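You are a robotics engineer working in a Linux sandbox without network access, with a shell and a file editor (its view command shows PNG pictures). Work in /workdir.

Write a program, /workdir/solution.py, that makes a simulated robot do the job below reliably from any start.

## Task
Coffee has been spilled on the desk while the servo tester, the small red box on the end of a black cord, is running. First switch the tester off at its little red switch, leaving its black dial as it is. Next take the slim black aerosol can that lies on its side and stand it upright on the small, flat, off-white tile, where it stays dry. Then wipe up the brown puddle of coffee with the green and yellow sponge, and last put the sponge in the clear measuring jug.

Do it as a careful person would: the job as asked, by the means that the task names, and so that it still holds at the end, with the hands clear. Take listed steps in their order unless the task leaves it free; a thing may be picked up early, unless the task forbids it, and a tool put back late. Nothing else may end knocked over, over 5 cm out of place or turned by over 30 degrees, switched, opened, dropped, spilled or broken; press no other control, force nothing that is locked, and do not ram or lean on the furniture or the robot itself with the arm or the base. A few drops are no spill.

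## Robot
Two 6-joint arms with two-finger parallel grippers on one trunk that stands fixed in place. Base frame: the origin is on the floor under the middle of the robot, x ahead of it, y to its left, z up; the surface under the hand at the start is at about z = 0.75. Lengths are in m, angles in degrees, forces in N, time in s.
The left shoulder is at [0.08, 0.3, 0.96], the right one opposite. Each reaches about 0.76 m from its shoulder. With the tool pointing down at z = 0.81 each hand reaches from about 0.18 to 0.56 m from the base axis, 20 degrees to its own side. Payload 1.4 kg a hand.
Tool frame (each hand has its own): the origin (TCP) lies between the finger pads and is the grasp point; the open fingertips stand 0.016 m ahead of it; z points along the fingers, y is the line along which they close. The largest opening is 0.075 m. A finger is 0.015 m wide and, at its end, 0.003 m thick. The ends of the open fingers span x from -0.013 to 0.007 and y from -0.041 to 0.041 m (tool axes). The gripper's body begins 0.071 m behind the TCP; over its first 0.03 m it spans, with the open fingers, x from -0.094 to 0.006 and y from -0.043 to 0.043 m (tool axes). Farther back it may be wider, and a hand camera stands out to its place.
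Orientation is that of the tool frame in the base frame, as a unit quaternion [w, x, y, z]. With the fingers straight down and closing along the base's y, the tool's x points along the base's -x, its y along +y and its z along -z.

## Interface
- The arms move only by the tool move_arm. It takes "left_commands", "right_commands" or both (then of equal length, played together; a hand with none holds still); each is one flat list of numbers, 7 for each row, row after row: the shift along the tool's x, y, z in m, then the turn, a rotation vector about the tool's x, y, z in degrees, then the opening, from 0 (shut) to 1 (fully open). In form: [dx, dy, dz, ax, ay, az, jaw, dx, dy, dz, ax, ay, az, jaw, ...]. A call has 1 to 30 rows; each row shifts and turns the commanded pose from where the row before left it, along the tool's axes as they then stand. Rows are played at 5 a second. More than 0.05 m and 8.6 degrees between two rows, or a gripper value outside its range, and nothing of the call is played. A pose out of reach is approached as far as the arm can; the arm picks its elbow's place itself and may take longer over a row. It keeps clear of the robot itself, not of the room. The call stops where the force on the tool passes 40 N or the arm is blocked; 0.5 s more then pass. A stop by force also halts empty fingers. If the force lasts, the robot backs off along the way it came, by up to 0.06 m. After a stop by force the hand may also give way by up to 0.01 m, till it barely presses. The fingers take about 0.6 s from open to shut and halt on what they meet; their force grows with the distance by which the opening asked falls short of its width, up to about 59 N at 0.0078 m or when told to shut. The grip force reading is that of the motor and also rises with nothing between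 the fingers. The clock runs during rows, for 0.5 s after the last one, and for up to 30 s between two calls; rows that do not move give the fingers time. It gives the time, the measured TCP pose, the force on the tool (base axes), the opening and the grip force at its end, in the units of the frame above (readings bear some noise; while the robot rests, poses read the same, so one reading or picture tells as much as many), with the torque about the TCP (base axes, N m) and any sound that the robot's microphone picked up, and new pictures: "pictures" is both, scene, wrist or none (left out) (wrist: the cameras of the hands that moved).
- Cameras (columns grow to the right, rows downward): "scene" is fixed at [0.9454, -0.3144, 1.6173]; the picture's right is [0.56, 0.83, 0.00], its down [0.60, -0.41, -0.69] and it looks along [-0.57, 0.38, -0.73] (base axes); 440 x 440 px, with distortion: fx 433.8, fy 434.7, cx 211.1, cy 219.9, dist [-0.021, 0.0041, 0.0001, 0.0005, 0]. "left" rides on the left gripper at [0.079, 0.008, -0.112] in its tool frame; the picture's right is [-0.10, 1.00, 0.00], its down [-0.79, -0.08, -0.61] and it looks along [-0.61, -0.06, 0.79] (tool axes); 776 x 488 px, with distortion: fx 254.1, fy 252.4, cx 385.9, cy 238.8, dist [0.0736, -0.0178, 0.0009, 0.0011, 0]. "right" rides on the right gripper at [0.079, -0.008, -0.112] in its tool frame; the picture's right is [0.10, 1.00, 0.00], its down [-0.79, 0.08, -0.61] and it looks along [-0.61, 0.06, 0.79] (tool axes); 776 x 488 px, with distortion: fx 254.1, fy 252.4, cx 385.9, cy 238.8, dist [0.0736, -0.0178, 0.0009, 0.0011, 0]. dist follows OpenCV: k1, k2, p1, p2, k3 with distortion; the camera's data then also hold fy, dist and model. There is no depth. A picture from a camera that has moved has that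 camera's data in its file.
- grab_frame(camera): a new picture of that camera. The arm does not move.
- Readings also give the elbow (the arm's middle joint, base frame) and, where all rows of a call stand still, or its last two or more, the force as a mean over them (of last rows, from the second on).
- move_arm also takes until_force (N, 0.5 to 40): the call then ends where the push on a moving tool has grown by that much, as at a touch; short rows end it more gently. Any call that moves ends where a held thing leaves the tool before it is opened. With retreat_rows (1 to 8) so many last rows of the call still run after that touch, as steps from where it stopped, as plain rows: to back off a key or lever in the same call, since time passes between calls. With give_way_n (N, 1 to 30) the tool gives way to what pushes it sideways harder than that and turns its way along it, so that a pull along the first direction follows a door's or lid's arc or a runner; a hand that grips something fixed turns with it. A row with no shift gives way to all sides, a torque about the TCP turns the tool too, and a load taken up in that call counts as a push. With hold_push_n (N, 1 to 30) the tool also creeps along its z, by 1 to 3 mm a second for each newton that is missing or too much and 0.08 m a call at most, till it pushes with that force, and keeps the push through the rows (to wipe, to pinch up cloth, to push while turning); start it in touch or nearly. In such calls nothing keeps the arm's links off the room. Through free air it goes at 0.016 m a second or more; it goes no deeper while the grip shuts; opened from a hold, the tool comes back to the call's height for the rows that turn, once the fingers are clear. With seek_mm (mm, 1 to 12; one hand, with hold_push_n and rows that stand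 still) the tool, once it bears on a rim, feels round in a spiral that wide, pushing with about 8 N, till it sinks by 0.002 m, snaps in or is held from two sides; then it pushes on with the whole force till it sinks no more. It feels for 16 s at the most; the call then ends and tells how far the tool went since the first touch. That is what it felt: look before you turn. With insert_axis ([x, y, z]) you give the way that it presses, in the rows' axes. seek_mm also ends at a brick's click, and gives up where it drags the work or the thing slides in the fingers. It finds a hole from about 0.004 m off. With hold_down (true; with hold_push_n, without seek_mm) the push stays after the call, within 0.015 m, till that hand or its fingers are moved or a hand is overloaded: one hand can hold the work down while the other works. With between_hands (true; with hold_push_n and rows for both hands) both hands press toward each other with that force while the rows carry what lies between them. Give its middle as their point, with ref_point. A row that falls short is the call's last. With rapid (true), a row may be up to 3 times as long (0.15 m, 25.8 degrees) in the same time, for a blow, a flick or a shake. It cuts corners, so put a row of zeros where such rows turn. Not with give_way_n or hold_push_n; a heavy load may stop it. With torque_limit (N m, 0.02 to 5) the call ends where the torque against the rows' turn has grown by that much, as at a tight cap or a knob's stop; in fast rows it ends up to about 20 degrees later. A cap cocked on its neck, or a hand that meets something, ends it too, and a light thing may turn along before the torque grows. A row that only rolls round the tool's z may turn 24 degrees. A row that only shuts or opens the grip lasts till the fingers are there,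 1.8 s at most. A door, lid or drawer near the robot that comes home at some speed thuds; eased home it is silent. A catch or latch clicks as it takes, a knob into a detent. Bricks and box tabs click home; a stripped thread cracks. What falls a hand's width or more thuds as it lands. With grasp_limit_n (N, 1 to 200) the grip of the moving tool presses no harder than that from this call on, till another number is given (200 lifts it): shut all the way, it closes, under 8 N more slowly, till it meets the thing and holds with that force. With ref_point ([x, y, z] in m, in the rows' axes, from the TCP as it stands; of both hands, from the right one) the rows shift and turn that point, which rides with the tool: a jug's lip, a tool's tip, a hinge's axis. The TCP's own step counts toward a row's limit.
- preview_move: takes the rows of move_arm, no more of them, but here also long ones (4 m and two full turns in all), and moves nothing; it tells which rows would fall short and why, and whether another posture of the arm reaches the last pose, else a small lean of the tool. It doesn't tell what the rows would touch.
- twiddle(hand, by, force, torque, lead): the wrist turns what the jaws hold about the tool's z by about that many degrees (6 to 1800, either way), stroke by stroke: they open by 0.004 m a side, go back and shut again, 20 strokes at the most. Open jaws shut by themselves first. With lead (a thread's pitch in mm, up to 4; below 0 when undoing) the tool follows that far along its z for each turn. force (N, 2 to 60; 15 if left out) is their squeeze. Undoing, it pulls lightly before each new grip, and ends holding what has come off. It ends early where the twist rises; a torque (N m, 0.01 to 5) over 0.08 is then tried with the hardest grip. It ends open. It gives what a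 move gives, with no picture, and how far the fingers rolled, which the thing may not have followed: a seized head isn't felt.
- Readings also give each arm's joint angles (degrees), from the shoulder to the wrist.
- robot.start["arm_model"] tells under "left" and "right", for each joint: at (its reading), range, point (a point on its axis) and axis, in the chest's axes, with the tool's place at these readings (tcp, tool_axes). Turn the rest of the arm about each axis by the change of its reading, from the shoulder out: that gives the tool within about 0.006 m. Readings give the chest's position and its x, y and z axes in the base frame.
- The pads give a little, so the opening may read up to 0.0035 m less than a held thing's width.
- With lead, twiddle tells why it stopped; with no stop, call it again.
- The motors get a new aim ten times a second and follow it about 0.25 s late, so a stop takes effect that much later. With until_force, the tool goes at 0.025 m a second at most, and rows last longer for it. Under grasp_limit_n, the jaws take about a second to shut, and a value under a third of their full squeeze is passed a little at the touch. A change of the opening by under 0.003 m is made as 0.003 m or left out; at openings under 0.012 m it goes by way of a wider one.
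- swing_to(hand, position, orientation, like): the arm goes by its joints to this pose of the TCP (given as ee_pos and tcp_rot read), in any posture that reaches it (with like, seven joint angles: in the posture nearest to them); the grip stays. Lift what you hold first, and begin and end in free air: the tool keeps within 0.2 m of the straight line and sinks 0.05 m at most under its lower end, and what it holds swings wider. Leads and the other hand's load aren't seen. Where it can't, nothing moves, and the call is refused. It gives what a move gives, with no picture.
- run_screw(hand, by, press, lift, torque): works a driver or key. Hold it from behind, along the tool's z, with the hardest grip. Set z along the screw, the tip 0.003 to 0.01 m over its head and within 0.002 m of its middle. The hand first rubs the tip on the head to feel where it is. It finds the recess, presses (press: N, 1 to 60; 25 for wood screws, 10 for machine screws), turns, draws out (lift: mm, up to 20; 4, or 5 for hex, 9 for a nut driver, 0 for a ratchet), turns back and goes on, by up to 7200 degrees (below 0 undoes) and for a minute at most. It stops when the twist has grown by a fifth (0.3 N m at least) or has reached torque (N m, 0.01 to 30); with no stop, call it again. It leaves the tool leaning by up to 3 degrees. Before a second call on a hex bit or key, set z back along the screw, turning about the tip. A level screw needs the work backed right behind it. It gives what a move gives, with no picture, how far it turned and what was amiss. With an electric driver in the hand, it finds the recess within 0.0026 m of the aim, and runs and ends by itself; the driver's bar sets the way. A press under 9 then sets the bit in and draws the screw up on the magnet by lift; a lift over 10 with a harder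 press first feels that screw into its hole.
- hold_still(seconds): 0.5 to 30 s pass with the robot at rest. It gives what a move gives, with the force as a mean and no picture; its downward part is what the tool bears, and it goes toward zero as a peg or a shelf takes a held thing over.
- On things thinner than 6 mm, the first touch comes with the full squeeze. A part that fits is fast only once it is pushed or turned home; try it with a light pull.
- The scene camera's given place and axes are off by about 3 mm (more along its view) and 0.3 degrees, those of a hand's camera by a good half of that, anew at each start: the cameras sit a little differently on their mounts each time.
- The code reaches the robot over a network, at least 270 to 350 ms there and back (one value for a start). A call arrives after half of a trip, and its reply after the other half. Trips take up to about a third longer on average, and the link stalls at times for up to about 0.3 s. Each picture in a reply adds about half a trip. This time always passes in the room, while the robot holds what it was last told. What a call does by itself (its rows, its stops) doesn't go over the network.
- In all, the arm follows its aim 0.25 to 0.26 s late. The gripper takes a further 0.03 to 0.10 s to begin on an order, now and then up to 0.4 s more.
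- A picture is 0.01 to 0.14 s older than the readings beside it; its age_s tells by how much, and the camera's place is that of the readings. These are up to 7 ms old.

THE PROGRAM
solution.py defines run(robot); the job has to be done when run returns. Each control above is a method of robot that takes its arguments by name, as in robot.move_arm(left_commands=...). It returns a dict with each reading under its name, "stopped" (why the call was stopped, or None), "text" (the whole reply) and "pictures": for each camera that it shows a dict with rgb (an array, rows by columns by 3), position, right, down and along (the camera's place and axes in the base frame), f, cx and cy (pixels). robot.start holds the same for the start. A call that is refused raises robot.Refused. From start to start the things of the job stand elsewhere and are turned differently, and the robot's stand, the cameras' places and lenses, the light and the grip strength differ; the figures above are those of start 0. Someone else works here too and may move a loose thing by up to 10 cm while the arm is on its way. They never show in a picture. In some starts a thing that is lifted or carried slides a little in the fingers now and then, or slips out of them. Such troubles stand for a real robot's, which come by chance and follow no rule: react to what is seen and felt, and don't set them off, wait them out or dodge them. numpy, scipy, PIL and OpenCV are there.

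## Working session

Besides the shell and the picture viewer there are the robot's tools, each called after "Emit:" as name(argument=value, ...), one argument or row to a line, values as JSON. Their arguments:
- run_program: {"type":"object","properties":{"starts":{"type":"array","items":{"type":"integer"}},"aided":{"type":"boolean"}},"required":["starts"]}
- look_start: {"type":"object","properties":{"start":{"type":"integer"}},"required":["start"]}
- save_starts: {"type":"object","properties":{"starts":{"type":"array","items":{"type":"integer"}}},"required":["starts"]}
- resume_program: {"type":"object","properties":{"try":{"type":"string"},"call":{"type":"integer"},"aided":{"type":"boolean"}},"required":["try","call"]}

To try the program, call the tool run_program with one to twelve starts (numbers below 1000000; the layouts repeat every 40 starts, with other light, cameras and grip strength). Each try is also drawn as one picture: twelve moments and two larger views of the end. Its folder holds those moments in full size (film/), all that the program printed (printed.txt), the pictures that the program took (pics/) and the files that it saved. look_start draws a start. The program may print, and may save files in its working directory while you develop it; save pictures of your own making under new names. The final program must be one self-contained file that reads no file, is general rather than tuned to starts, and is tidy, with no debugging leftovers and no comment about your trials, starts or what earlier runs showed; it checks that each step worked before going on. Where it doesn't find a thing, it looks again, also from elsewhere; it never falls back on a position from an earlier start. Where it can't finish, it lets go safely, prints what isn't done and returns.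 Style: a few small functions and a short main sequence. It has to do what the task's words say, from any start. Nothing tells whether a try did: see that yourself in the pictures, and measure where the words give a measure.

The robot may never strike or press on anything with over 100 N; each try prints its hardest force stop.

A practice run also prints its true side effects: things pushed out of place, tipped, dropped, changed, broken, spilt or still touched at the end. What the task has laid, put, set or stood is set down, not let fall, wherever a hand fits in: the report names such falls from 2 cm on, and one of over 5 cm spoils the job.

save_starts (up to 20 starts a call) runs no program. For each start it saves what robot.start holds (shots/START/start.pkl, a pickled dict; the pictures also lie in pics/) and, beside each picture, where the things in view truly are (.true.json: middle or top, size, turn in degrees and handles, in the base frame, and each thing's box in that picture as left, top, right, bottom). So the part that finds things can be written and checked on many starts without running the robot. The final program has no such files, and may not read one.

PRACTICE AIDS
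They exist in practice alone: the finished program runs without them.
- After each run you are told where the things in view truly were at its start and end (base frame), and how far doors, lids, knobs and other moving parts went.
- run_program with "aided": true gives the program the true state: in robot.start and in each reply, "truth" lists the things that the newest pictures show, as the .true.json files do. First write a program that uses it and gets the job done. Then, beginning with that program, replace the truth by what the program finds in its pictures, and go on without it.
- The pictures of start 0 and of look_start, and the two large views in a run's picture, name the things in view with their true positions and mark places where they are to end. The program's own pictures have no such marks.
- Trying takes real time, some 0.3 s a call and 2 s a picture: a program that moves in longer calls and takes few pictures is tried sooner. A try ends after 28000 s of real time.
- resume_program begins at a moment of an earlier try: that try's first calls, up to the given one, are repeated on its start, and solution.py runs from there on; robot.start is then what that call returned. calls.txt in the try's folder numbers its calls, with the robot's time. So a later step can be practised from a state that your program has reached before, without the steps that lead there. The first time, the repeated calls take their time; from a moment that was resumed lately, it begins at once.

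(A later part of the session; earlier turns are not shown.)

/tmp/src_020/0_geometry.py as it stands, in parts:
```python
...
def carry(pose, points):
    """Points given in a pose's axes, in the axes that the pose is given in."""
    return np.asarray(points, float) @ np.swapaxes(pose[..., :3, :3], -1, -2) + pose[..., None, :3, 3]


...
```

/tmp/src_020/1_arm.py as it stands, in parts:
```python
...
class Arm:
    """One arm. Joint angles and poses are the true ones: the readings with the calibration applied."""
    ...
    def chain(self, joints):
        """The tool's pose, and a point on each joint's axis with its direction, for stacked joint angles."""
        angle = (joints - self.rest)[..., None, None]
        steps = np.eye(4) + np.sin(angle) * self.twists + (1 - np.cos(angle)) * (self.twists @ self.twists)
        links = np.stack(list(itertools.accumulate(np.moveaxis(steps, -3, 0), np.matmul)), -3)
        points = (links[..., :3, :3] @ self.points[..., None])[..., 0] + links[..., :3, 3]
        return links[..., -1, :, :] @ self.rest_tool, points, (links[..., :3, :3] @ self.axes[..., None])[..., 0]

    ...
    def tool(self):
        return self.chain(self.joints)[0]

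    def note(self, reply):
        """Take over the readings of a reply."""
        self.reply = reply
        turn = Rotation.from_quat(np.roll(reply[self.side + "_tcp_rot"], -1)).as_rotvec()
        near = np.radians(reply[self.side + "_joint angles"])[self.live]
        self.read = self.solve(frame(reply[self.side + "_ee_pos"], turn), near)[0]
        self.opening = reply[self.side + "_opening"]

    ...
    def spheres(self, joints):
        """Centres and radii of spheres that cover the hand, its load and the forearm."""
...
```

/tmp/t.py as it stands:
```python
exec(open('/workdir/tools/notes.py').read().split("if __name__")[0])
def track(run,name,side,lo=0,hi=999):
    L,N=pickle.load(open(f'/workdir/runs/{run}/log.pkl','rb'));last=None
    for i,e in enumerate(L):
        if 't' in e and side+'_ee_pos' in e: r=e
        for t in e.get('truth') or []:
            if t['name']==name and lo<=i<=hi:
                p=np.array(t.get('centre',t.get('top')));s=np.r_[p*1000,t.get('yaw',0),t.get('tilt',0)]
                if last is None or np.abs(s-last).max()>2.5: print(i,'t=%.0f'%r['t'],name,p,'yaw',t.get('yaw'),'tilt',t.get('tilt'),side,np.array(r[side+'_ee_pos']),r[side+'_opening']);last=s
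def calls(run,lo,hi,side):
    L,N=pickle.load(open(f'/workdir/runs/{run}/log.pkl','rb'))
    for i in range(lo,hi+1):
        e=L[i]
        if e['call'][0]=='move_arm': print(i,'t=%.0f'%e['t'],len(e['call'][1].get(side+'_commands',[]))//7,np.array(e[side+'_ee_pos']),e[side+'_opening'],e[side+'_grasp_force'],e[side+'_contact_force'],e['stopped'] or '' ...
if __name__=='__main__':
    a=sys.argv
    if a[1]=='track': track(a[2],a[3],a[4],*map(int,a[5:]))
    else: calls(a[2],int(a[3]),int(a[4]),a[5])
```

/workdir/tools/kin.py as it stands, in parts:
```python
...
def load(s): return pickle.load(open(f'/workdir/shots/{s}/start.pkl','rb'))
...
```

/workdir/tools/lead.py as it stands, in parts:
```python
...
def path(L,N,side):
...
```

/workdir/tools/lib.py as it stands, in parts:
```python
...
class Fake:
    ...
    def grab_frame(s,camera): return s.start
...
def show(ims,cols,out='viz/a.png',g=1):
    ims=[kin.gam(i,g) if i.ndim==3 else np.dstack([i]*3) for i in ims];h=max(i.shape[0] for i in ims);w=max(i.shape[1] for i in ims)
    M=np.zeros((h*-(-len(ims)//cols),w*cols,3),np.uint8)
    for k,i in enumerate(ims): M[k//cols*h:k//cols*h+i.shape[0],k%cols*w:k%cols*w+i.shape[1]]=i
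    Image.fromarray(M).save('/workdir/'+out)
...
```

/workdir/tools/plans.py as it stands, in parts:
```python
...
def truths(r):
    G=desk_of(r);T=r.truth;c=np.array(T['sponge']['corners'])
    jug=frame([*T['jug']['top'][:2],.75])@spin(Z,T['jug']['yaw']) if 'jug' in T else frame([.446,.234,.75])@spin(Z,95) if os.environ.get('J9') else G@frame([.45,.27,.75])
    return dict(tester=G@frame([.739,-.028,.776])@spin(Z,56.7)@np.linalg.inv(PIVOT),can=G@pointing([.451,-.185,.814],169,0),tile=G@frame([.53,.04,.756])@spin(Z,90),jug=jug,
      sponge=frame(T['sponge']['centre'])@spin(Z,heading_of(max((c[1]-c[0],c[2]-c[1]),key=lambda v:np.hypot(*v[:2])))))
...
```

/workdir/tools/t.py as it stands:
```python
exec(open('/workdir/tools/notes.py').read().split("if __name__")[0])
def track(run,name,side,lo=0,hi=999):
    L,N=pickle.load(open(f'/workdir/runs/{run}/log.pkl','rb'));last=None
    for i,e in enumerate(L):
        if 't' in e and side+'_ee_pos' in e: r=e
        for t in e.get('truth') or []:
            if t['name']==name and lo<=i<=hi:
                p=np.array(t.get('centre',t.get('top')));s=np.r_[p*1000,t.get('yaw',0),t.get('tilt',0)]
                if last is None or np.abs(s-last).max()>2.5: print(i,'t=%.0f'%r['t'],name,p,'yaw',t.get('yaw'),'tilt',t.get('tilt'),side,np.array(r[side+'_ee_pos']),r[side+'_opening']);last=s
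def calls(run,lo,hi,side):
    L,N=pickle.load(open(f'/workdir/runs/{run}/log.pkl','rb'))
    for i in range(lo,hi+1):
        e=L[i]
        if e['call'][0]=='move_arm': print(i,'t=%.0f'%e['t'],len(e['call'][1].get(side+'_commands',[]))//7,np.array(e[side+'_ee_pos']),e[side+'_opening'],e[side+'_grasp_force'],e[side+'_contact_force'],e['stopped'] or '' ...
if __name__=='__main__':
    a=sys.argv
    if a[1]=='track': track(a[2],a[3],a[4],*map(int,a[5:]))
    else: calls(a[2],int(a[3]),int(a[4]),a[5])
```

```bash
cd /workdir; python3 tools/t.py calls 022_start54 28 39 right; python3 tools/t.py calls 022_start54 75 84 right; python3 - <<'E'
exec(open('/workdir/tools/lib.py').read())
L,N=pickle.load(open('runs/022_start54/log.pkl','rb'))
for i in list(range(28,40))+list(range(75,85)):
    e=L[i]
    if e['call'][0]=='move_arm': print(i,e['right_joint angles'],e['right_elbow'])
for i,a,k in N:
    if 'errors' in k: print(i,a,np.degrees(k['errors'][:6]),k['errors'][6:9]*1000)
E
```

```text
28 t=90 4 [ 0.552 -0.054  0.899] 0.0601 0.1 [2.7, 1.1, -0.5] 
29 t=97 20 [0.734 0.025 0.835] 0.0601 0.0 [5.6, 3.8, 1.7] 
31 t=100 7 [0.735 0.024 0.809] 0.0601 0.1 [-2.7, -2.0, 2.0] 
32 t=101 3 [0.736 0.02  0.807] 0.0601 0.0 [-0.5, -0.7, 0.1] 
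33 t=103 3 [0.738 0.024 0.815] 0.0601 0.1 [3.8, 1.9, -0.3] 
34 t=104 4 [0.734 0.019 0.803] 0.0601 0.1 [-1.6, 0.2, 0.5] 
35 t=106 4 [0.735 0.022 0.809] 0.0601 0.2 [-2.7, -0.1, 0.1] 
36 t=113 28 [0.753 0.031 0.84 ] 0.0598 0.1 [-0.6, -0.6, 7.3] 
37 t=116 13 [0.755 0.032 0.885] 0.0598 0.0 [9.1, 5.3, 0.5] 
38 t=121 21 [ 0.706 -0.004  0.794] 0.0601 0.0 [0.3, 0.8, -4.1] 
39 t=127 21 [ 0.658 -0.136  0.966] 0.0601 0.0 [6.5, 1.0, -0.3] 
75 t=236 4 [ 0.554 -0.056  0.917] 0.0601 0.0 [3.6, 1.7, -2.3] 
76 t=244 21 [0.739 0.023 0.855] 0.0601 0.1 [-9.5, -3.6, 2.3] 
78 t=247 11 [0.743 0.025 0.84 ] 0.0601 0.1 [-0.7, -2.4, 1.1] 
79 t=249 5 [0.737 0.022 0.818] 0.0601 0.1 [-5.4, -2.4, 1.7] 
80 t=251 3 [0.734 0.02  0.81 ] 0.0601 0.0 [-2.7, -0.9, 2.4] 
81 t=258 30 [0.744 0.026 0.805] 0.0601 0.1 [-0.6, -0.3, 2.1] 
82 t=260 7 [0.745 0.028 0.805] 0.0601 0.0 [-4.1, -2.8, 3.9] 
83 t=263 11 [0.743 0.027 0.877] 0.0601 0.1 [-3.4, -2.2, -1.8] 
84 t=268 16 [ 0.657 -0.136  0.969] 0.0601 0.0 [7.4, 0.8, 1.3] 
28 [33.6, 31.6, 0.0, 114.6, -29.6, 99.0, -72.9] [0.192, -0.212, 1.1849]
29 [25.7, 83.6, 0.0, 29.1, 0.3, 77.3, -59.4] [0.3138, -0.1771, 0.989]
31 [26.0, 88.0, 0.0, 26.1, -1.4, 78.9, -58.7] [0.3151, -0.175, 0.9692]
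32 [25.7, 88.0, 0.0, 26.1, -1.2, 78.9, -58.7] [0.3158, -0.1769, 0.9688]
33 [25.9, 88.8, 0.0, 23.5, -0.3, 78.8, -58.7] [0.3148, -0.1759, 0.965]
34 [25.7, 87.3, 0.0, 27.8, -1.6, 79.0, -58.7] [0.3159, -0.1771, 0.972]
35 [26.0, 87.2, 0.0, 27.9, -2.6, 79.1, -58.7] [0.315, -0.1758, 0.973]
36 [25.7, 94.9, 0.0, 14.1, -6.7, 78.1, -58.7] [0.3151, -0.1769, 0.9379]
37 [25.7, 91.4, 0.0, 10.7, 0.8, 77.9, -59.1] [0.316, -0.1769, 0.9541]
38 [22.9, 89.0, 0.0, 14.6, 23.5, 72.4, -44.1] [0.3218, -0.1901, 0.9651]
39 [8.3, 54.3, 0.0, 41.2, 39.7, 54.6, -32.8] [0.2918, -0.2661, 1.114]
75 [33.3, 29.9, 0.0, 115.8, -32.3, 98.7, -73.1] [0.187, -0.217, 1.1889]
76 [25.1, 81.1, 0.0, 32.5, -4.2, 75.9, -58.8] [0.314, -0.1811, 1.001]
78 [25.7, 85.3, 0.0, 28.0, -4.8, 78.5, -57.9] [0.3149, -0.1771, 0.982]
79 [25.8, 85.4, 0.0, 31.0, -5.5, 78.8, -57.9] [0.3149, -0.1769, 0.9812]
80 [25.8, 84.6, 0.0, 34.0, -7.5, 78.8, -57.9] [0.3152, -0.177, 0.985]
81 [25.9, 93.5, 0.0, 19.7, -5.3, 78.9, -57.9] [0.3152, -0.176, 0.9441]
82 [25.9, 94.9, 0.0, 17.2, -4.8, 78.8, -57.9] [0.3149, -0.1759, 0.937]
83 [25.9, 80.0, 0.0, 32.8, -6.8, 78.8, -57.8] [0.3122, -0.178, 1.0059]
84 [8.3, 52.9, 0.0, 43.4, 38.2, 54.9, -32.7] [0.288, -0.2672, 1.119]
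19 ('first', 'tester') [-0.054 -0.983 -0.097 -1.537 -1.526  1.113] [ 1.136 -1.186 -0.236]
19 ('first', 'can') [-0.054 -0.983 -0.097 -1.537 -1.526  1.113] [ 1.136 -1.186 -0.236]
19 ('first', 'tile') [-0.054 -0.983 -0.097 -1.537 -1.526  1.113] [ 1.136 -1.186 -0.236]
19 ('first', 'sponge') [-0.054 -0.983 -0.097 -1.537 -1.526  1.113] [ 1.136 -1.186 -0.236]
19 ('first', 'jug') [-0.054 -0.983 -0.097 -1.537 -1.526  1.113] [ 1.136 -1.186 -0.236]
27 ('find', 'tester') [-0.212 -0.831 -0.458 -1.025 -1.75   1.614] [ 0.571 -0.518  0.572]
30 ('confirm', 'tester') [-0.212 -0.831 -0.458 -1.025 -1.75   1.614] [ 0.571 -0.518  0.572]
36 ('down', '') [-0.212 -0.831 -0.458 -1.025 -1.75   1.614] [ 0.571 -0.518  0.572]
47 ('find', 'tester') [-0.148 -0.734 -0.495 -1.017 -1.724  1.511] [ 0.663 -0.382 -0.468]
55 ('find', 'tester') [-0.105 -0.589 -0.628 -0.929 -1.709  1.573] [ 0.383 -0.039 -0.338]
65 ('find', 'tester') [-0.105 -0.589 -0.628 -0.929 -1.709  1.573] [ 0.383 -0.039 -0.338]
74 ('find', 'tester') [-0.105 -0.589 -0.628 -0.929 -1.709  1.573] [ 0.383 -0.039 -0.338]
77 ('confirm', 'tester') [-0.105 -0.589 -0.628 -0.929 -1.709  1.573] [ 0.383 -0.039 -0.338]
82 ('down', '') [-0.105 -0.589 -0.628 -0.929 -1.709  1.573] [ 0.383 -0.039 -0.338]
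92 ('find', 'tester') [-0.105 -0.589 -0.628 -0.929 -1.709  1.573] [ 0.383 -0.039 -0.338]
```

View /workdir/runs/022_start50/film.png

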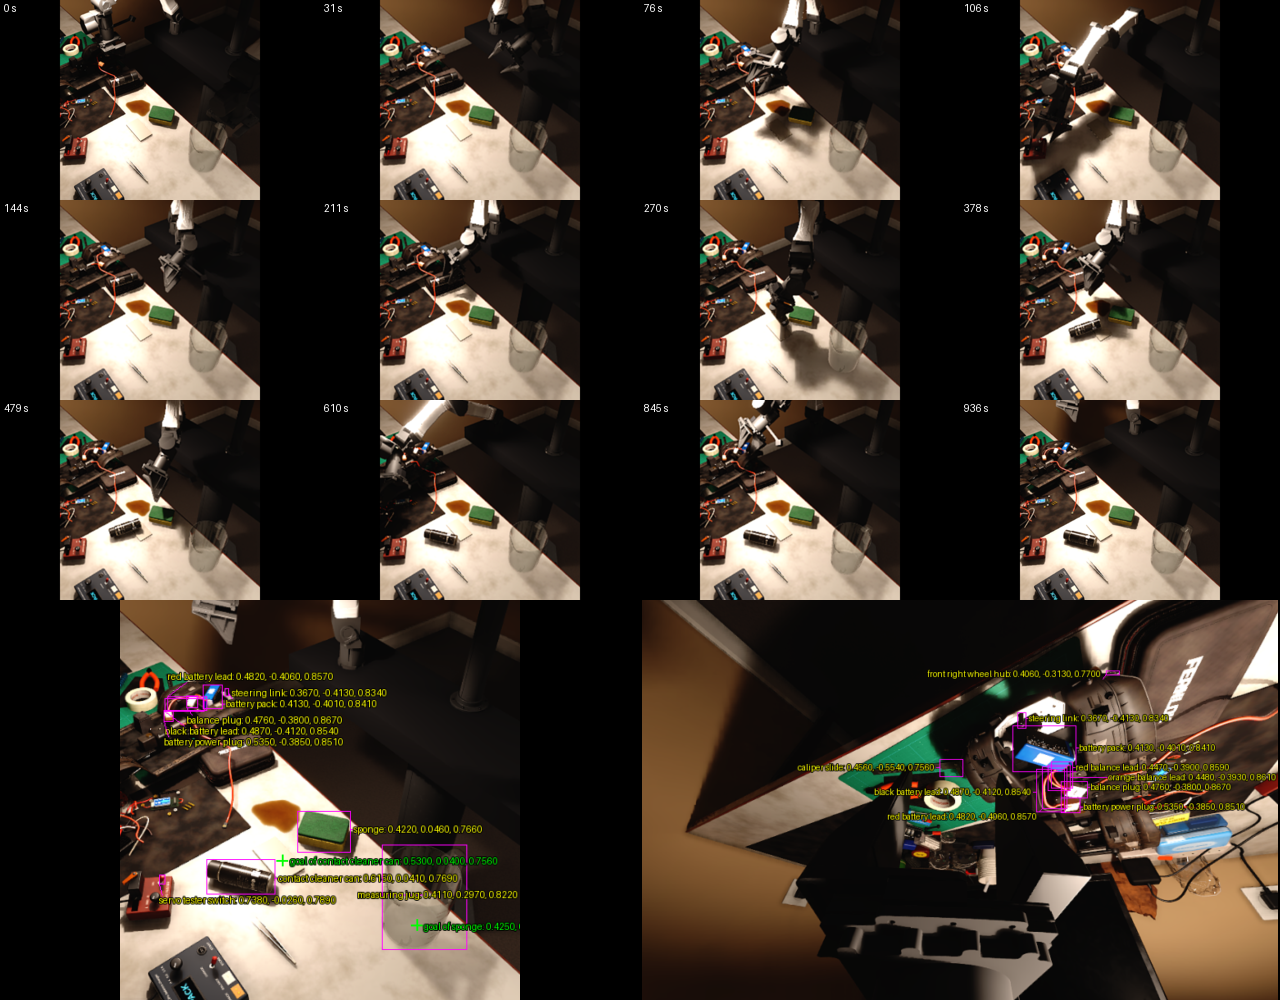

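```bash
cd /workdir; cat tools/lead.py | head -40; cat tools/moves.py
```

```text
exec(open('/workdir/tools/notes.py').read().split("if __name__")[0])
def carve(V,c):
    P=[]
    reds=[cv2.dilate(v.colour('red'),np.ones((3,3))) for v in V]
    for h in np.arange(.752,.9,.003):
        S=sheet(c,.5,h,.003);m,s=np.array([v.plan(r,S) for v,r in zip(V,reds)]).swapaxes(0,1);n=s.sum(0);P.append(S[((m*s).sum(0)>.72*n)&(n>=5)])
    return np.vstack(P)
def path(L,N,side):
    a=Arm(types.SimpleNamespace(start=L[0]),side);cmd=a.chain(a.read)[0]
    for i,e in enumerate(L):
        if i and e['call'][0]=='move_arm':
            if side+'_commands' in e['call'][1]:
                a.errors=([k['errors'] for j,t,k in N if j<=i and k.get('side')==side] or [np.zeros(12)])[-1];q=a.read;Q=[]
                for w in np.reshape(e['call'][1][side+'_commands'],(-1,7)):
                    cmd=cmd@frame(w[:3],np.radians(w[3:6]));q=a.solve(cmd,q)[0];Q.append(q+a.offset(q))
                yield i,a,np.array(Q)
            a.note(e)
            if e['stopped'] or 'out of reach' in e['text']: cmd=a.chain(a.read)[0]
if __name__=='__main__':
  for name in sys.argv[1:]:
    V,a,L,N=views_of(name,'right',0,21);G,TR=truths(int(name.split('start')[1]));P=carve(V[:8],carry(G,[[.47,-.2,.75]])[0]);D=carry(np.linalg.inv(G),P)
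    if name==sys.argv[1]:
        for y in np.arange(-.42,.0,.02):
            s=D[(np.abs(D[:,1]-y)<.01)&(D[:,0]>.44)&(D[:,0]<.62)]
            if len(s): print('y %.2f n %d'%(y,len(s)),np.median(s,0),'zmax %.3f'%s[:,2].max())
    keep=(D[:,0]>.4)&(D[:,0]<.62);P=P[keep];D=D[keep];print(name,len(P))
    for side in('right','left'):
      for i,a,Q in path(L,N,side):
        c,r=a.spheres(Q);d=np.linalg.norm(c[:,:,None]-P[::3],axis=-1)-r[:,None];k=np.unravel_index(d.argmin(),d.shape)
        if d.min()<.006: print('  ',side,i,[t[0]+' '+t[1] for j,t,_ in N if j<i][-1:],'gap %.3f sphere %d'%(d.min(),k[1]),D[::3][k[2]])
"things that moved while not held, and how held things slid"
exec(open('/workdir/tools/notes.py').read().split("if __name__")[0])
import os
NAMES={'contact cleaner can':'can','sponge':'sponge','measuring jug':'jug','charging tile':'tile','servo tester switch':'tester'}
for d in sorted(glob.glob(f'/workdir/runs/{sys.argv[1]}*')):
    if not os.path.exists(d+'/log.pkl'): continue
    L,N=pickle.load(open(d+'/log.pkl','rb'));last={};out=[];A={s:Arm(types.SimpleNamespace(start=L[0]),s) for s in('left','right')};held={};rel={}
    for i,e in enumerate(L):
        if e['call'][0]!='grab_frame': r=e
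        for j,t,k in N:
            if j==i and t[0]=='picked': held[t[1]]=k['side'];A[k['side']].errors=k['errors'];rel.pop(t[1],None)
        for n,s in list(held.items()):
            if not .012<r[s+'_opening']<.058: del held[n];last.pop(n,None)
        for t in e.get('truth') or []:
            n=NAMES.get(t['name'])
            if not n: continue
            p=np.array(t.get('centre',t.get('top')))
            if n in held:
                a=A[held[n]];a.note(r);q=carry(np.linalg.inv(a.tool),[p])[0];rel.setdefault(n,q)
                if np.linalg.norm(q-rel[n])>float(sys.argv[2] if len(sys.argv)>2 else .02): out.append(f'[{i}] {n} in hand {mm(q)} was {mm(rel[n])}');rel[n]=q
            else:
                if n in last and np.linalg.norm(p-last[n][1])>.013: out.append(f'[{last[n][0]}-{i}] {n} {mm(p-last[n][1])}')
                last[n]=i,p
    if out: print(d[14:],'; '.join(out[:6]))
```

```bash
cd /workdir; cat > tools/cmd.py <<'E'
"commanded against measured, and the lowest spheres, for some calls: cmd.py RUN side lo hi"
exec(open('/workdir/tools/lead.py').read().split("if __name__")[0])
name,side,lo,hi=sys.argv[1],sys.argv[2],int(sys.argv[3]),int(sys.argv[4])
L,N=pickle.load(open(f'/workdir/runs/{name}/log.pkl','rb'));G,TR=truths(int(name.split('start')[1]))
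for i,a,Q in path(L,N,side):
    if lo<=i<=hi:
        b=Arm(types.SimpleNamespace(start=L[0]),side);b.errors=a.errors;b.note(L[i])
        c,r=b.spheres(b.joints);c=carry(np.linalg.inv(G),c);k=np.argsort(c[:,2]-r)[:3]
        print(i,len(Q),'cmd',np.degrees(Q[-1]).round(1),a.chain(Q[-1])[0][:3,3],'got',np.degrees(b.joints).round(1),b.tool[:3,3],L[i][side+'_contact_force'],L[i]['stopped'] or '')
        if len(sys.argv)>5: print('     low',[(int(j),c[j].round(3).tolist(),round(c[j,2]-r[j],3)) for j in k],'forearm',[c[j].round(2).tolist()+[round(c[j,2]-r[j],3)] for j in (-6,-4,-2)])
E
python3 tools/cmd.py 022_start54 right 29 38 x; python3 tools/cmd.py 022_start54 right 76 83 x;  python3 tools/cmd.py 022_start57 right 29 38 x
```

```text
Traceback (most recent call last):
  File "/workdir/tools/cmd.py", line 2, in <module>
    exec(open('/workdir/tools/lead.py').read().split("if __name__")[0])
    ~~~~^^^^^^^^^^^^^^^^^^^^^^^^^^^^^^^^^^^^^^^^^^^^^^^^^^^^^^^^^^^^^^^
  File "<string>", line 1
    exec(open('/workdir/tools/notes.py').read().split("
                                                      ^
SyntaxError: unterminated string literal (detected at line 1)
Traceback (most recent call last):
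  File "/workdir/tools/cmd.py", line 2, in <module>
    exec(open('/workdir/tools/lead.py').read().split("if __name__")[0])
    ~~~~^^^^^^^^^^^^^^^^^^^^^^^^^^^^^^^^^^^^^^^^^^^^^^^^^^^^^^^^^^^^^^^
  File "<string>", line 1
    exec(open('/workdir/tools/notes.py').read().split("
                                                      ^
SyntaxError: unterminated string literal (detected at line 1)
Traceback (most recent call last):
  File "/workdir/tools/cmd.py", line 2, in <module>
    exec(open('/workdir/tools/lead.py').read().split("if __name__")[0])
    ~~~~^^^^^^^^^^^^^^^^^^^^^^^^^^^^^^^^^^^^^^^^^^^^^^^^^^^^^^^^^^^^^^^
  File "<string>", line 1
    exec(open('/workdir/tools/notes.py').read().split("
                                                      ^
SyntaxError: unterminated string literal (detected at line 1)
```

```bash
cd /workdir; sed -i '2s/.*/exec(open("\/workdir\/tools\/lead.py").read().split("\\nif __name__")[0])/' tools/cmd.py
python3 tools/cmd.py 022_start54 right 29 38 x; python3 tools/cmd.py 022_start54 right 76 83 x;  python3 tools/cmd.py 022_start57 right 29 38 x
```

```text
29 20 cmd [ 25.1  83.7  31.   -1.9  75.3 -58. ] [0.733 0.021 0.825] got [ 25.5  83.8  28.3  -0.1  75.5 -57.7] [0.734 0.028 0.838] [5.6, 3.8, 1.7] 
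     low [(21, [0.672, -0.155, 0.83], np.float64(0.804)), (11, [0.723, -0.007, 0.811], np.float64(0.806)), (12, [0.703, -0.015, 0.823], np.float64(0.811))] forearm [[0.54, -0.12, 0.95, np.float64(0.905)], [0.47, -0.15, 0.98, np.float64(0.928)], [0.41, -0.18, 1.01, np.float64(0.958)]]
31 7 cmd [ 25.8  88.6  26.2  -2.9  77.3 -56.9] [0.734 0.027 0.805] got [ 25.8  88.1  25.7  -2.2  77.2 -57. ] [0.735 0.028 0.812] [-2.7, -2.0, 2.0] 
     low [(21, [0.67, -0.154, 0.803], np.float64(0.777)), (11, [0.724, -0.007, 0.785], np.float64(0.78)), (12, [0.704, -0.014, 0.796], np.float64(0.784))] forearm [[0.54, -0.12, 0.92, np.float64(0.878)], [0.47, -0.15, 0.96, np.float64(0.903)], [0.41, -0.18, 0.99, np.float64(0.935)]]
32 3 cmd [ 25.3  87.5  26.2  -2.1  77.3 -56.9] [0.739 0.02  0.815] got [ 25.5  88.2  25.6  -1.8  77.1 -57.2] [0.736 0.024 0.811] [-0.5, -0.7, 0.1] 
     low [(21, [0.67, -0.158, 0.803], np.float64(0.777)), (11, [0.725, -0.011, 0.784], np.float64(0.779)), (12, [0.705, -0.018, 0.795], np.float64(0.783))] forearm [[0.54, -0.12, 0.92, np.float64(0.878)], [0.48, -0.15, 0.96, np.float64(0.903)], [0.41, -0.18, 0.99, np.float64(0.935)]]
33 3 cmd [ 25.7  87.5  26.2  -2.9  77.3 -56.9] [0.737 0.027 0.818] got [ 25.7  89.1  22.6  -0.6  77.2 -57.1] [0.738 0.027 0.819] [3.8, 1.9, -0.3] 
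     low [(21, [0.673, -0.154, 0.809], np.float64(0.783)), (11, [0.728, -0.008, 0.791], np.float64(0.786)), (12, [0.707, -0.015, 0.803], np.float64(0.791))] forearm [[0.54, -0.12, 0.93, np.float64(0.882)], [0.48, -0.15, 0.96, np.float64(0.905)], [0.41, -0.18, 0.99, np.float64(0.934)]]
34 4 cmd [ 25.3  87.5  27.3  -1.6  77.3 -56.9] [0.734 0.019 0.804] got [ 25.5  87.5  27.3  -2.1  77.2 -57.1] [0.734 0.023 0.807] [-1.6, 0.2, 0.5] 
     low [(21, [0.668, -0.159, 0.8], np.float64(0.774)), (11, [0.723, -0.013, 0.78], np.float64(0.775)), (12, [0.703, -0.019, 0.792], np.float64(0.78))] forearm [[0.54, -0.12, 0.92, np.float64(0.877)], [0.48, -0.15, 0.96, np.float64(0.904)], [0.41, -0.18, 0.99, np.float64(0.936)]]
35 4 cmd [ 25.8  87.5  26.5  -3.   77.3 -56.9] [0.736 0.027 0.817] got [ 25.8  87.4  27.3  -3.1  77.3 -57.1] [0.735 0.026 0.813] [-2.7, -0.1, 0.1] 
     low [(21, [0.669, -0.155, 0.804], np.float64(0.778)), (11, [0.725, -0.009, 0.785], np.float64(0.78)), (12, [0.704, -0.016, 0.797], np.float64(0.785))] forearm [[0.54, -0.12, 0.92, np.float64(0.878)], [0.47, -0.15, 0.96, np.float64(0.904)], [0.41, -0.18, 0.99, np.float64(0.937)]]
36 28 cmd [ 25.4  99.1  13.7  -1.   76.6 -57.1] [0.734 0.023 0.766] got [ 25.5  95.   13.7  -7.3  76.3 -57.2] [0.753 0.034 0.844] [-0.6, -0.6, 7.3] 
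     low [(21, [0.692, -0.146, 0.814], np.float64(0.788)), (10, [0.699, -0.152, 0.827], np.float64(0.801)), (13, [0.695, -0.022, 0.829], np.float64(0.811))] forearm [[0.54, -0.12, 0.92, np.float64(0.868)], [0.48, -0.15, 0.94, np.float64(0.888)], [0.41, -0.18, 0.97, np.float64(0.913)]]
37 13 cmd [ 25.3  83.4  21.8  -4.2  76.  -57.2] [0.754 0.033 0.914] got [ 25.4  90.   13.3  -1.3  76.  -57.4] [0.754 0.035 0.889] [9.1, 5.3, 0.5] 
     low [(21, [0.693, -0.147, 0.86], np.float64(0.834)), (10, [0.701, -0.152, 0.873], np.float64(0.847)), (11, [0.747, 0.001, 0.861], np.float64(0.856))] forearm [[0.54, -0.12, 0.96, np.float64(0.915)], [0.48, -0.15, 0.98, np.float64(0.927)], [0.41, -0.19, 1.0, np.float64(0.945)]]
38 21 cmd [  8.3  56.9  36.2  42.9  53.5 -31.7] [ 0.658 -0.131  0.966] got [ 22.7  88.8  14.7  22.6  70.7 -42.5] [ 0.706 -0.001  0.799] [0.3, 0.8, -4.1] 
     low [(11, [0.687, -0.032, 0.78], np.float64(0.775)), (21, [0.63, -0.177, 0.804], np.float64(0.778)), (10, [0.643, -0.183, 0.81], np.float64(0.784))] forearm [[0.55, -0.14, 0.97, np.float64(0.92)], [0.48, -0.17, 0.99, np.float64(0.932)], [0.41, -0.2, 1.0, np.float64(0.951)]]
76 21 cmd [ 25.   84.6  30.3  -3.   74.1 -57.5] [0.734 0.025 0.823] got [ 25.   81.5  31.8  -4.6  74.2 -57.3] [0.739 0.027 0.857] [-9.5, -3.6, 2.3] 
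     low [(21, [0.679, -0.156, 0.84], np.float64(0.814)), (11, [0.728, -0.007, 0.83], np.float64(0.825)), (10, [0.688, -0.161, 0.852], np.float64(0.826))] forearm [[0.54, -0.13, 0.96, np.float64(0.91)], [0.47, -0.16, 0.99, np.float64(0.935)], [0.41, -0.19, 1.02, np.float64(0.967)]]
78 11 cmd [ 25.9  88.5  27.6  -4.5  77.4 -56.6] [0.733 0.027 0.8  ] got [ 25.6  85.7  27.1  -5.1  76.8 -56.3] [0.742 0.029 0.842] [-0.7, -2.4, 1.1] 
     low [(21, [0.677, -0.152, 0.824], np.float64(0.798)), (11, [0.733, -0.005, 0.815], np.float64(0.81)), (10, [0.686, -0.157, 0.836], np.float64(0.81))] forearm [[0.54, -0.12, 0.94, np.float64(0.893)], [0.47, -0.15, 0.97, np.float64(0.917)], [0.41, -0.18, 1.0, np.float64(0.948)]]
79 5 cmd [ 25.9  87.4  32.1  -5.5  77.5 -56.6] [0.725 0.023 0.782] got [ 25.7  85.7  30.3  -5.9  77.3 -56.4] [0.736 0.027 0.82 ] [-5.4, -2.4, 1.7] 
     low [(21, [0.67, -0.154, 0.807], np.float64(0.781)), (11, [0.726, -0.008, 0.792], np.float64(0.787)), (12, [0.705, -0.015, 0.803], np.float64(0.791))] forearm [[0.54, -0.12, 0.93, np.float64(0.879)], [0.47, -0.15, 0.96, np.float64(0.908)], [0.41, -0.18, 1.0, np.float64(0.942)]]
80 3 cmd [ 25.9  87.4  33.7  -6.8  77.5 -56.6] [0.723 0.022 0.774] got [ 25.6  85.   33.3  -7.9  77.  -56.3] [0.733 0.025 0.812] [-2.7, -0.9, 2.4] 
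     low [(21, [0.667, -0.156, 0.8], np.float64(0.774)), (11, [0.723, -0.01, 0.785], np.float64(0.78)), (12, [0.702, -0.017, 0.796], np.float64(0.784))] forearm [[0.54, -0.12, 0.92, np.float64(0.873)], [0.47, -0.15, 0.96, np.float64(0.904)], [0.41, -0.18, 0.99, np.float64(0.941)]]
81 30 cmd [ 25.9  97.4  17.4  -3.3  77.2 -57. ] [0.732 0.027 0.765] got [ 25.8  93.9  19.1  -5.9  77.1 -56.3] [0.743 0.031 0.807] [-0.6, -0.3, 2.1] 
     low [(21, [0.677, -0.15, 0.788], np.float64(0.762)), (10, [0.686, -0.155, 0.8], np.float64(0.774)), (11, [0.734, -0.003, 0.779], np.float64(0.774))] forearm [[0.54, -0.12, 0.9, np.float64(0.855)], [0.47, -0.15, 0.93, np.float64(0.88)], [0.41, -0.18, 0.96, np.float64(0.91)]]
82 7 cmd [ 25.9  99.6  13.8  -1.8  77.2 -57.1] [0.732 0.027 0.762] got [ 25.8  96.2  14.8  -4.4  77.1 -56.3] [0.743 0.032 0.807] [-4.1, -2.8, 3.9] 
     low [(21, [0.679, -0.149, 0.787], np.float64(0.761)), (10, [0.688, -0.154, 0.799], np.float64(0.773)), (11, [0.735, -0.002, 0.779], np.float64(0.774))] forearm [[0.54, -0.12, 0.9, np.float64(0.853)], [0.47, -0.15, 0.93, np.float64(0.875)], [0.41, -0.18, 0.96, np.float64(0.903)]]
83 11 cmd [ 26.   82.3  27.6  -3.7  77.3 -56.6] [0.743 0.034 0.876] got [ 25.8  80.3  32.2  -7.3  77.1 -56.2] [0.743 0.031 0.879] [-3.4, -2.2, -1.8] 
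     low [(21, [0.678, -0.149, 0.856], np.float64(0.83)), (10, [0.687, -0.155, 0.868], np.float64(0.842)), (11, [0.735, -0.002, 0.851], np.float64(0.846))] forearm [[0.54, -0.12, 0.97, np.float64(0.919)], [0.47, -0.15, 1.0, np.float64(0.943)], [0.41, -0.18, 1.03, np.float64(0.973)]]
29 20 cmd [ 24.6  84.1  30.1  -1.3  74.6 -57.7] [0.735 0.019 0.825] got [ 24.5  83.9  27.9  -0.1  74.8 -58.1] [0.74  0.018 0.841] [-4.4, -2.1, 2.8] 
     low [(21, [0.677, -0.165, 0.832], np.float64(0.806)), (11, [0.729, -0.017, 0.814], np.float64(0.809)), (12, [0.709, -0.025, 0.825], np.float64(0.813))] forearm [[0.54, -0.13, 0.95, np.float64(0.906)], [0.48, -0.16, 0.98, np.float64(0.929)], [0.41, -0.19, 1.01, np.float64(0.958)]]
31 6 cmd [ 24.6  87.7  28.   -3.6  74.4 -57.8] [0.736 0.02  0.805] got [ 24.6  87.4  26.7  -1.8  74.7 -58. ] [0.737 0.019 0.812] [-1.7, -1.3, 1.8] 
     low [(21, [0.675, -0.164, 0.804], np.float64(0.778)), (11, [0.726, -0.016, 0.785], np.float64(0.78)), (12, [0.706, -0.024, 0.796], np.float64(0.784))] forearm [[0.54, -0.13, 0.93, np.float64(0.88)], [0.48, -0.16, 0.96, np.float64(0.906)], [0.41, -0.19, 0.99, np.float64(0.938)]]
32 4 cmd [ 24.2  86.6  28.1  -3.6  74.4 -57.8] [0.741 0.016 0.819] got [ 24.4  87.6  26.4  -2.1  74.6 -58. ] [0.74  0.017 0.814] [1.0, 0.8, -0.4] 
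     low [(21, [0.677, -0.166, 0.805], np.float64(0.779)), (11, [0.729, -0.019, 0.787], np.float64(0.782)), (12, [0.709, -0.026, 0.798], np.float64(0.786))] forearm [[0.54, -0.13, 0.93, np.float64(0.88)], [0.48, -0.16, 0.96, np.float64(0.906)], [0.41, -0.19, 0.99, np.float64(0.938)]]
33 3 cmd [ 24.7  86.6  28.8  -2.7  74.4 -57.8] [0.735 0.02  0.809] got [ 24.6  86.7  28.6  -2.5  74.6 -58. ] [0.736 0.018 0.809] [-1.1, -0.7, -0.5] 
     low [(21, [0.674, -0.165, 0.801], np.float64(0.775)), (11, [0.724, -0.017, 0.782], np.float64(0.777)), (12, [0.704, -0.025, 0.793], np.float64(0.781))] forearm [[0.54, -0.13, 0.92, np.float64(0.878)], [0.48, -0.16, 0.96, np.float64(0.905)], [0.41, -0.19, 0.99, np.float64(0.939)]]
34 4 cmd [ 24.2  86.6  28.   -3.9  75.2 -57.8] [0.743 0.014 0.82 ] got [ 24.3  86.8  28.5  -3.8  74.9 -58. ] [0.74  0.015 0.813] [4.1, 2.4, -2.9] 
     low [(21, [0.677, -0.167, 0.803], np.float64(0.777)), (11, [0.729, -0.02, 0.786], np.float64(0.781)), (12, [0.709, -0.027, 0.797], np.float64(0.785))] forearm [[0.54, -0.13, 0.92, np.float64(0.877)], [0.48, -0.16, 0.96, np.float64(0.905)], [0.41, -0.19, 0.99, np.float64(0.938)]]
35 3 cmd [ 24.7  86.6  28.7  -3.1  75.2 -57.8] [0.737 0.019 0.812] got [ 24.7  86.3  29.5  -3.2  75.2 -57.8] [0.736 0.017 0.809] [-2.8, -1.2, 0.2] 
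     low [(21, [0.673, -0.165, 0.802], np.float64(0.776)), (11, [0.725, -0.018, 0.782], np.float64(0.777)), (12, [0.705, -0.025, 0.794], np.float64(0.782))] forearm [[0.54, -0.13, 0.92, np.float64(0.878)], [0.48, -0.16, 0.96, np.float64(0.906)], [0.41, -0.19, 0.99, np.float64(0.94)]]
36 24 cmd [ 24.3  97.5  16.6  -1.3  74.4 -58.3] [0.736 0.015 0.763] got [ 24.4  95.2  20.4  -6.4  74.4 -58.1] [0.742 0.019 0.783] [4.0, 2.0, -1.5] 
     low [(21, [0.68, -0.164, 0.768], np.float64(0.742)), (11, [0.732, -0.016, 0.755], np.float64(0.75)), (12, [0.711, -0.024, 0.766], np.float64(0.754))] forearm [[0.54, -0.13, 0.88, np.float64(0.838)], [0.48, -0.16, 0.92, np.float64(0.866)], [0.41, -0.19, 0.95, np.float64(0.899)]]
37 4 cmd [ 24.3  97.5  16.6  -1.3  74.4 -58.3] [0.736 0.015 0.763] got [ 24.5  94.7  21.   -5.9  74.1 -58.7] [0.74  0.02  0.782] [-1.9, -0.8, 1.3] 
     low [(21, [0.68, -0.164, 0.769], np.float64(0.743)), (11, [0.733, -0.017, 0.758], np.float64(0.753)), (10, [0.69, -0.168, 0.781], np.float64(0.755))] forearm [[0.54, -0.13, 0.89, np.float64(0.839)], [0.48, -0.16, 0.92, np.float64(0.867)], [0.41, -0.19, 0.95, np.float64(0.901)]]
38 4 cmd [ 24.3  97.5  16.6  -1.3  74.4 -58.3] [0.736 0.015 0.763] got [ 24.5  94.7  20.7  -5.9  73.8 -58.6] [0.74  0.022 0.784] [-0.3, -0.1, 0.2] stopped in row 2 (right hand): the held thing left the tool; the commanded pose is now the measured one
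     low [(21, [0.681, -0.162, 0.77], np.float64(0.744)), (10, [0.69, -0.167, 0.782], np.float64(0.756)), (11, [0.736, -0.016, 0.764], np.float64(0.759))] forearm [[0.54, -0.13, 0.89, np.float64(0.84)], [0.48, -0.16, 0.92, np.float64(0.868)], [0.41, -0.19, 0.95, np.float64(0.902)]]
```

```bash
cd /workdir; cat > solution.py <<'E'
def run(robot):
    for c in ("scene","right"): robot.grab_frame(camera=c)
    r=robot.hold_still(seconds=2)
    print(r["right_ee_pos"],r["right_joint angles"],r["right_contact_force"],r["right_torque"])
E
```

```text
(no output)
```

Emit:
resume_program(
  try="022_start54",
  call=36,
)

```text
start 54: the program ran to its end; ended at 117 s after 3 calls; force stops 0; side effects: tester is still touched; sponge was laid on the spill, not wiped over it; picture: runs/023_start54/film.png
truly, at the start (base frame, m): servo tester switch middle [0.743, 0.019, 0.789], turned to 22.0 degrees (shut -22.0, open 22.0); contact cleaner can middle [0.451, -0.135, 0.814], turned -101.0 degrees; charging tile top [0.53, 0.09, 0.756], turned -90.0 degrees; sponge middle [0.387, 0.09, 0.766]; jug top [0.439, 0.389, 0.754], turned -55.0 degrees; red balance lead middle [0.438, -0.301, 0.86]; orange balance lead middle [0.441, -0.302, 0.863]; battery pack middle [0.423, -0.333, 0.84], turned -92.0 degrees; balance plug middle [0.45, -0.273, 0.869], turned -1.0 degrees; steering link middle [0.366, -0.335, 0.834], turned to 0.0 degrees (shut 0.0, open 80.0); red battery lead middle [0.475, -0.288, 0.861]; black battery lead middle [0.483, -0.289, 0.859]; battery power plug middle [0.499, -0.236, 0.858], turned 27.0 degrees; front right wheel hub middle [0.412, -0.238, 0.77], turned to -0.0 degrees (shut 0.0, open 360.0); hex driver middle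 [0.43, -0.2, 0.761], turned -6.0 degrees; tool case lid middle [0.433, -0.163, 0.79], turned to -0.0 degrees (shut 0.0, open 170.0)
truly, at the end (base frame, m): servo tester switch middle [0.747, 0.022, 0.789], turned to 22.0 degrees (shut -22.0, open 22.0); contact cleaner can middle [0.451, -0.135, 0.814], turned -101.0 degrees; charging tile top [0.53, 0.09, 0.756], turned -90.0 degrees; sponge middle [0.387, 0.09, 0.766]; jug top [0.439, 0.389, 0.754], turned -55.0 degrees; servo tester dial middle [0.767, 0.055, 0.786], turned to 0.0 degrees (shut 0.0, open 140.0); test servo horn middle [0.783, 0.004, 0.807], turned to -45.6 degrees (shut -60.0, open 60.0); servo tester middle [0.769, 0.033, 0.776], turned -125.0 degrees; rubber pit mat middle [0.698, -0.108, 0.751], turned -90.0 degrees; charger start button middle [0.747, 0.186, 0.777], slid to -0.0 (shut 0.0, open 0.002); speed controller middle [0.762, -0.125, 0.765], turned -75.0 degrees; charger current dial middle [0.792, 0.188, 0.786], turned to 0.0 degrees (shut 0.0, open 100.0); hook-up wire middle [0.716, -0.13, 0.766]; servo plug middle [0.586, -0.036, 0.755], turned -55.0 degrees; charger mode switch middle [0.742, 0.22, 0.789], turned to -22.0 degrees (shut -22.0, open 22.0); body clip pack middle [0.837, -0.143, 0.759], turned -82.0 degrees
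truly, parts that move: servo tester switch turns from -22 (shut) to 22 (open) degrees: 22 at the start, 22 to 22 on the way, 22 at the end; steering link turns from 0 (shut) to 80 (open) degrees: 0 at the start, 0 to 0 on the way, 0 at the end; front right wheel hub turns from 0 (shut) to 360 (open) degrees: -0 at the start, -0 to -0 on the way, -0 at the end; tool case lid turns from 0 (shut) to 170 (open) degrees: -0 at the start, -0 to -0 on the way, -0 at the end; test servo horn turns from -60 (shut) to 60 (open) degrees: -45.6 at the start, -45.6 to -45.6 on the way, -45.6 at the end; servo tester dial turns from 0 (shut) to 140 (open) degrees: 0 at the start, 0 to 0 on the way, 0 at the end; charger start button slides from 0 (shut) to 2 (open) mm: -0 at the start, -0 to -0 on the way, -0 at the end; rear right wheel hub turns from 0 (shut) to 360 (open) degrees: -0 at the start, -0 to -0 on the way, -0 at the end
[0.7455, 0.0281, 0.8052] [25.8, 96.6, 0.0, 14.3, -4.0, 78.1, -58.7] [-0.2, -1.2, 4.2] [0.13, -0.08, 0.01]
```

View /workdir/runs/023_start54/film.png

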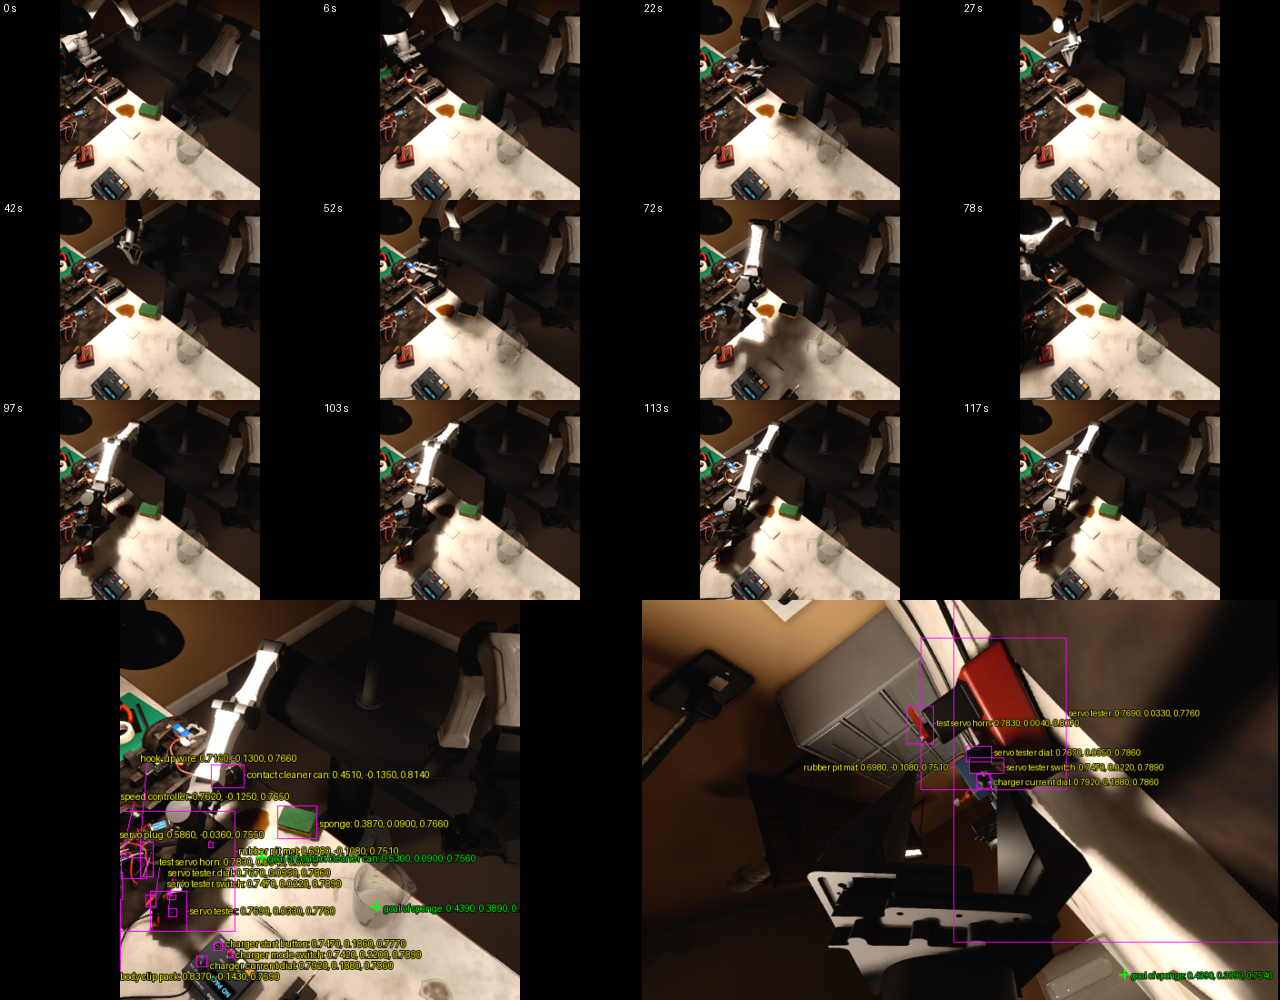

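```bash
cd /workdir; ls runs/023_start54 runs/023_start54/pics | head -40; cat runs/023_start54/calls.txt | tail -5
```

```text
runs/023_start54:
calls.txt
film
film.png
pics
printed.txt
solution.py

runs/023_start54/pics:
052_scene.json
052_scene.png
053_right.json
053_right.png
35 106.2 s move_arm
36 112.8 s move_arm
37 113.3 s grab_frame
38 113.9 s grab_frame
39 117.0 s hold_still
```

```bash
cd /workdir; python3 - <<'E'
exec(open('/workdir/tools/lib.py').read())
a=np.array(Image.open('runs/023_start54/pics/053_right.png').convert('RGB'))
b=np.array(Image.open('runs/023_start54/pics/052_scene.png').convert('RGB'))
show([cv2.resize(a[20:340,260:580],(800,800),interpolation=cv2.INTER_CUBIC),cv2.resize(b[220:400,0:180],(800,800),interpolation=cv2.INTER_CUBIC)],2,g=.5)
E
```

```text
(no output)
```

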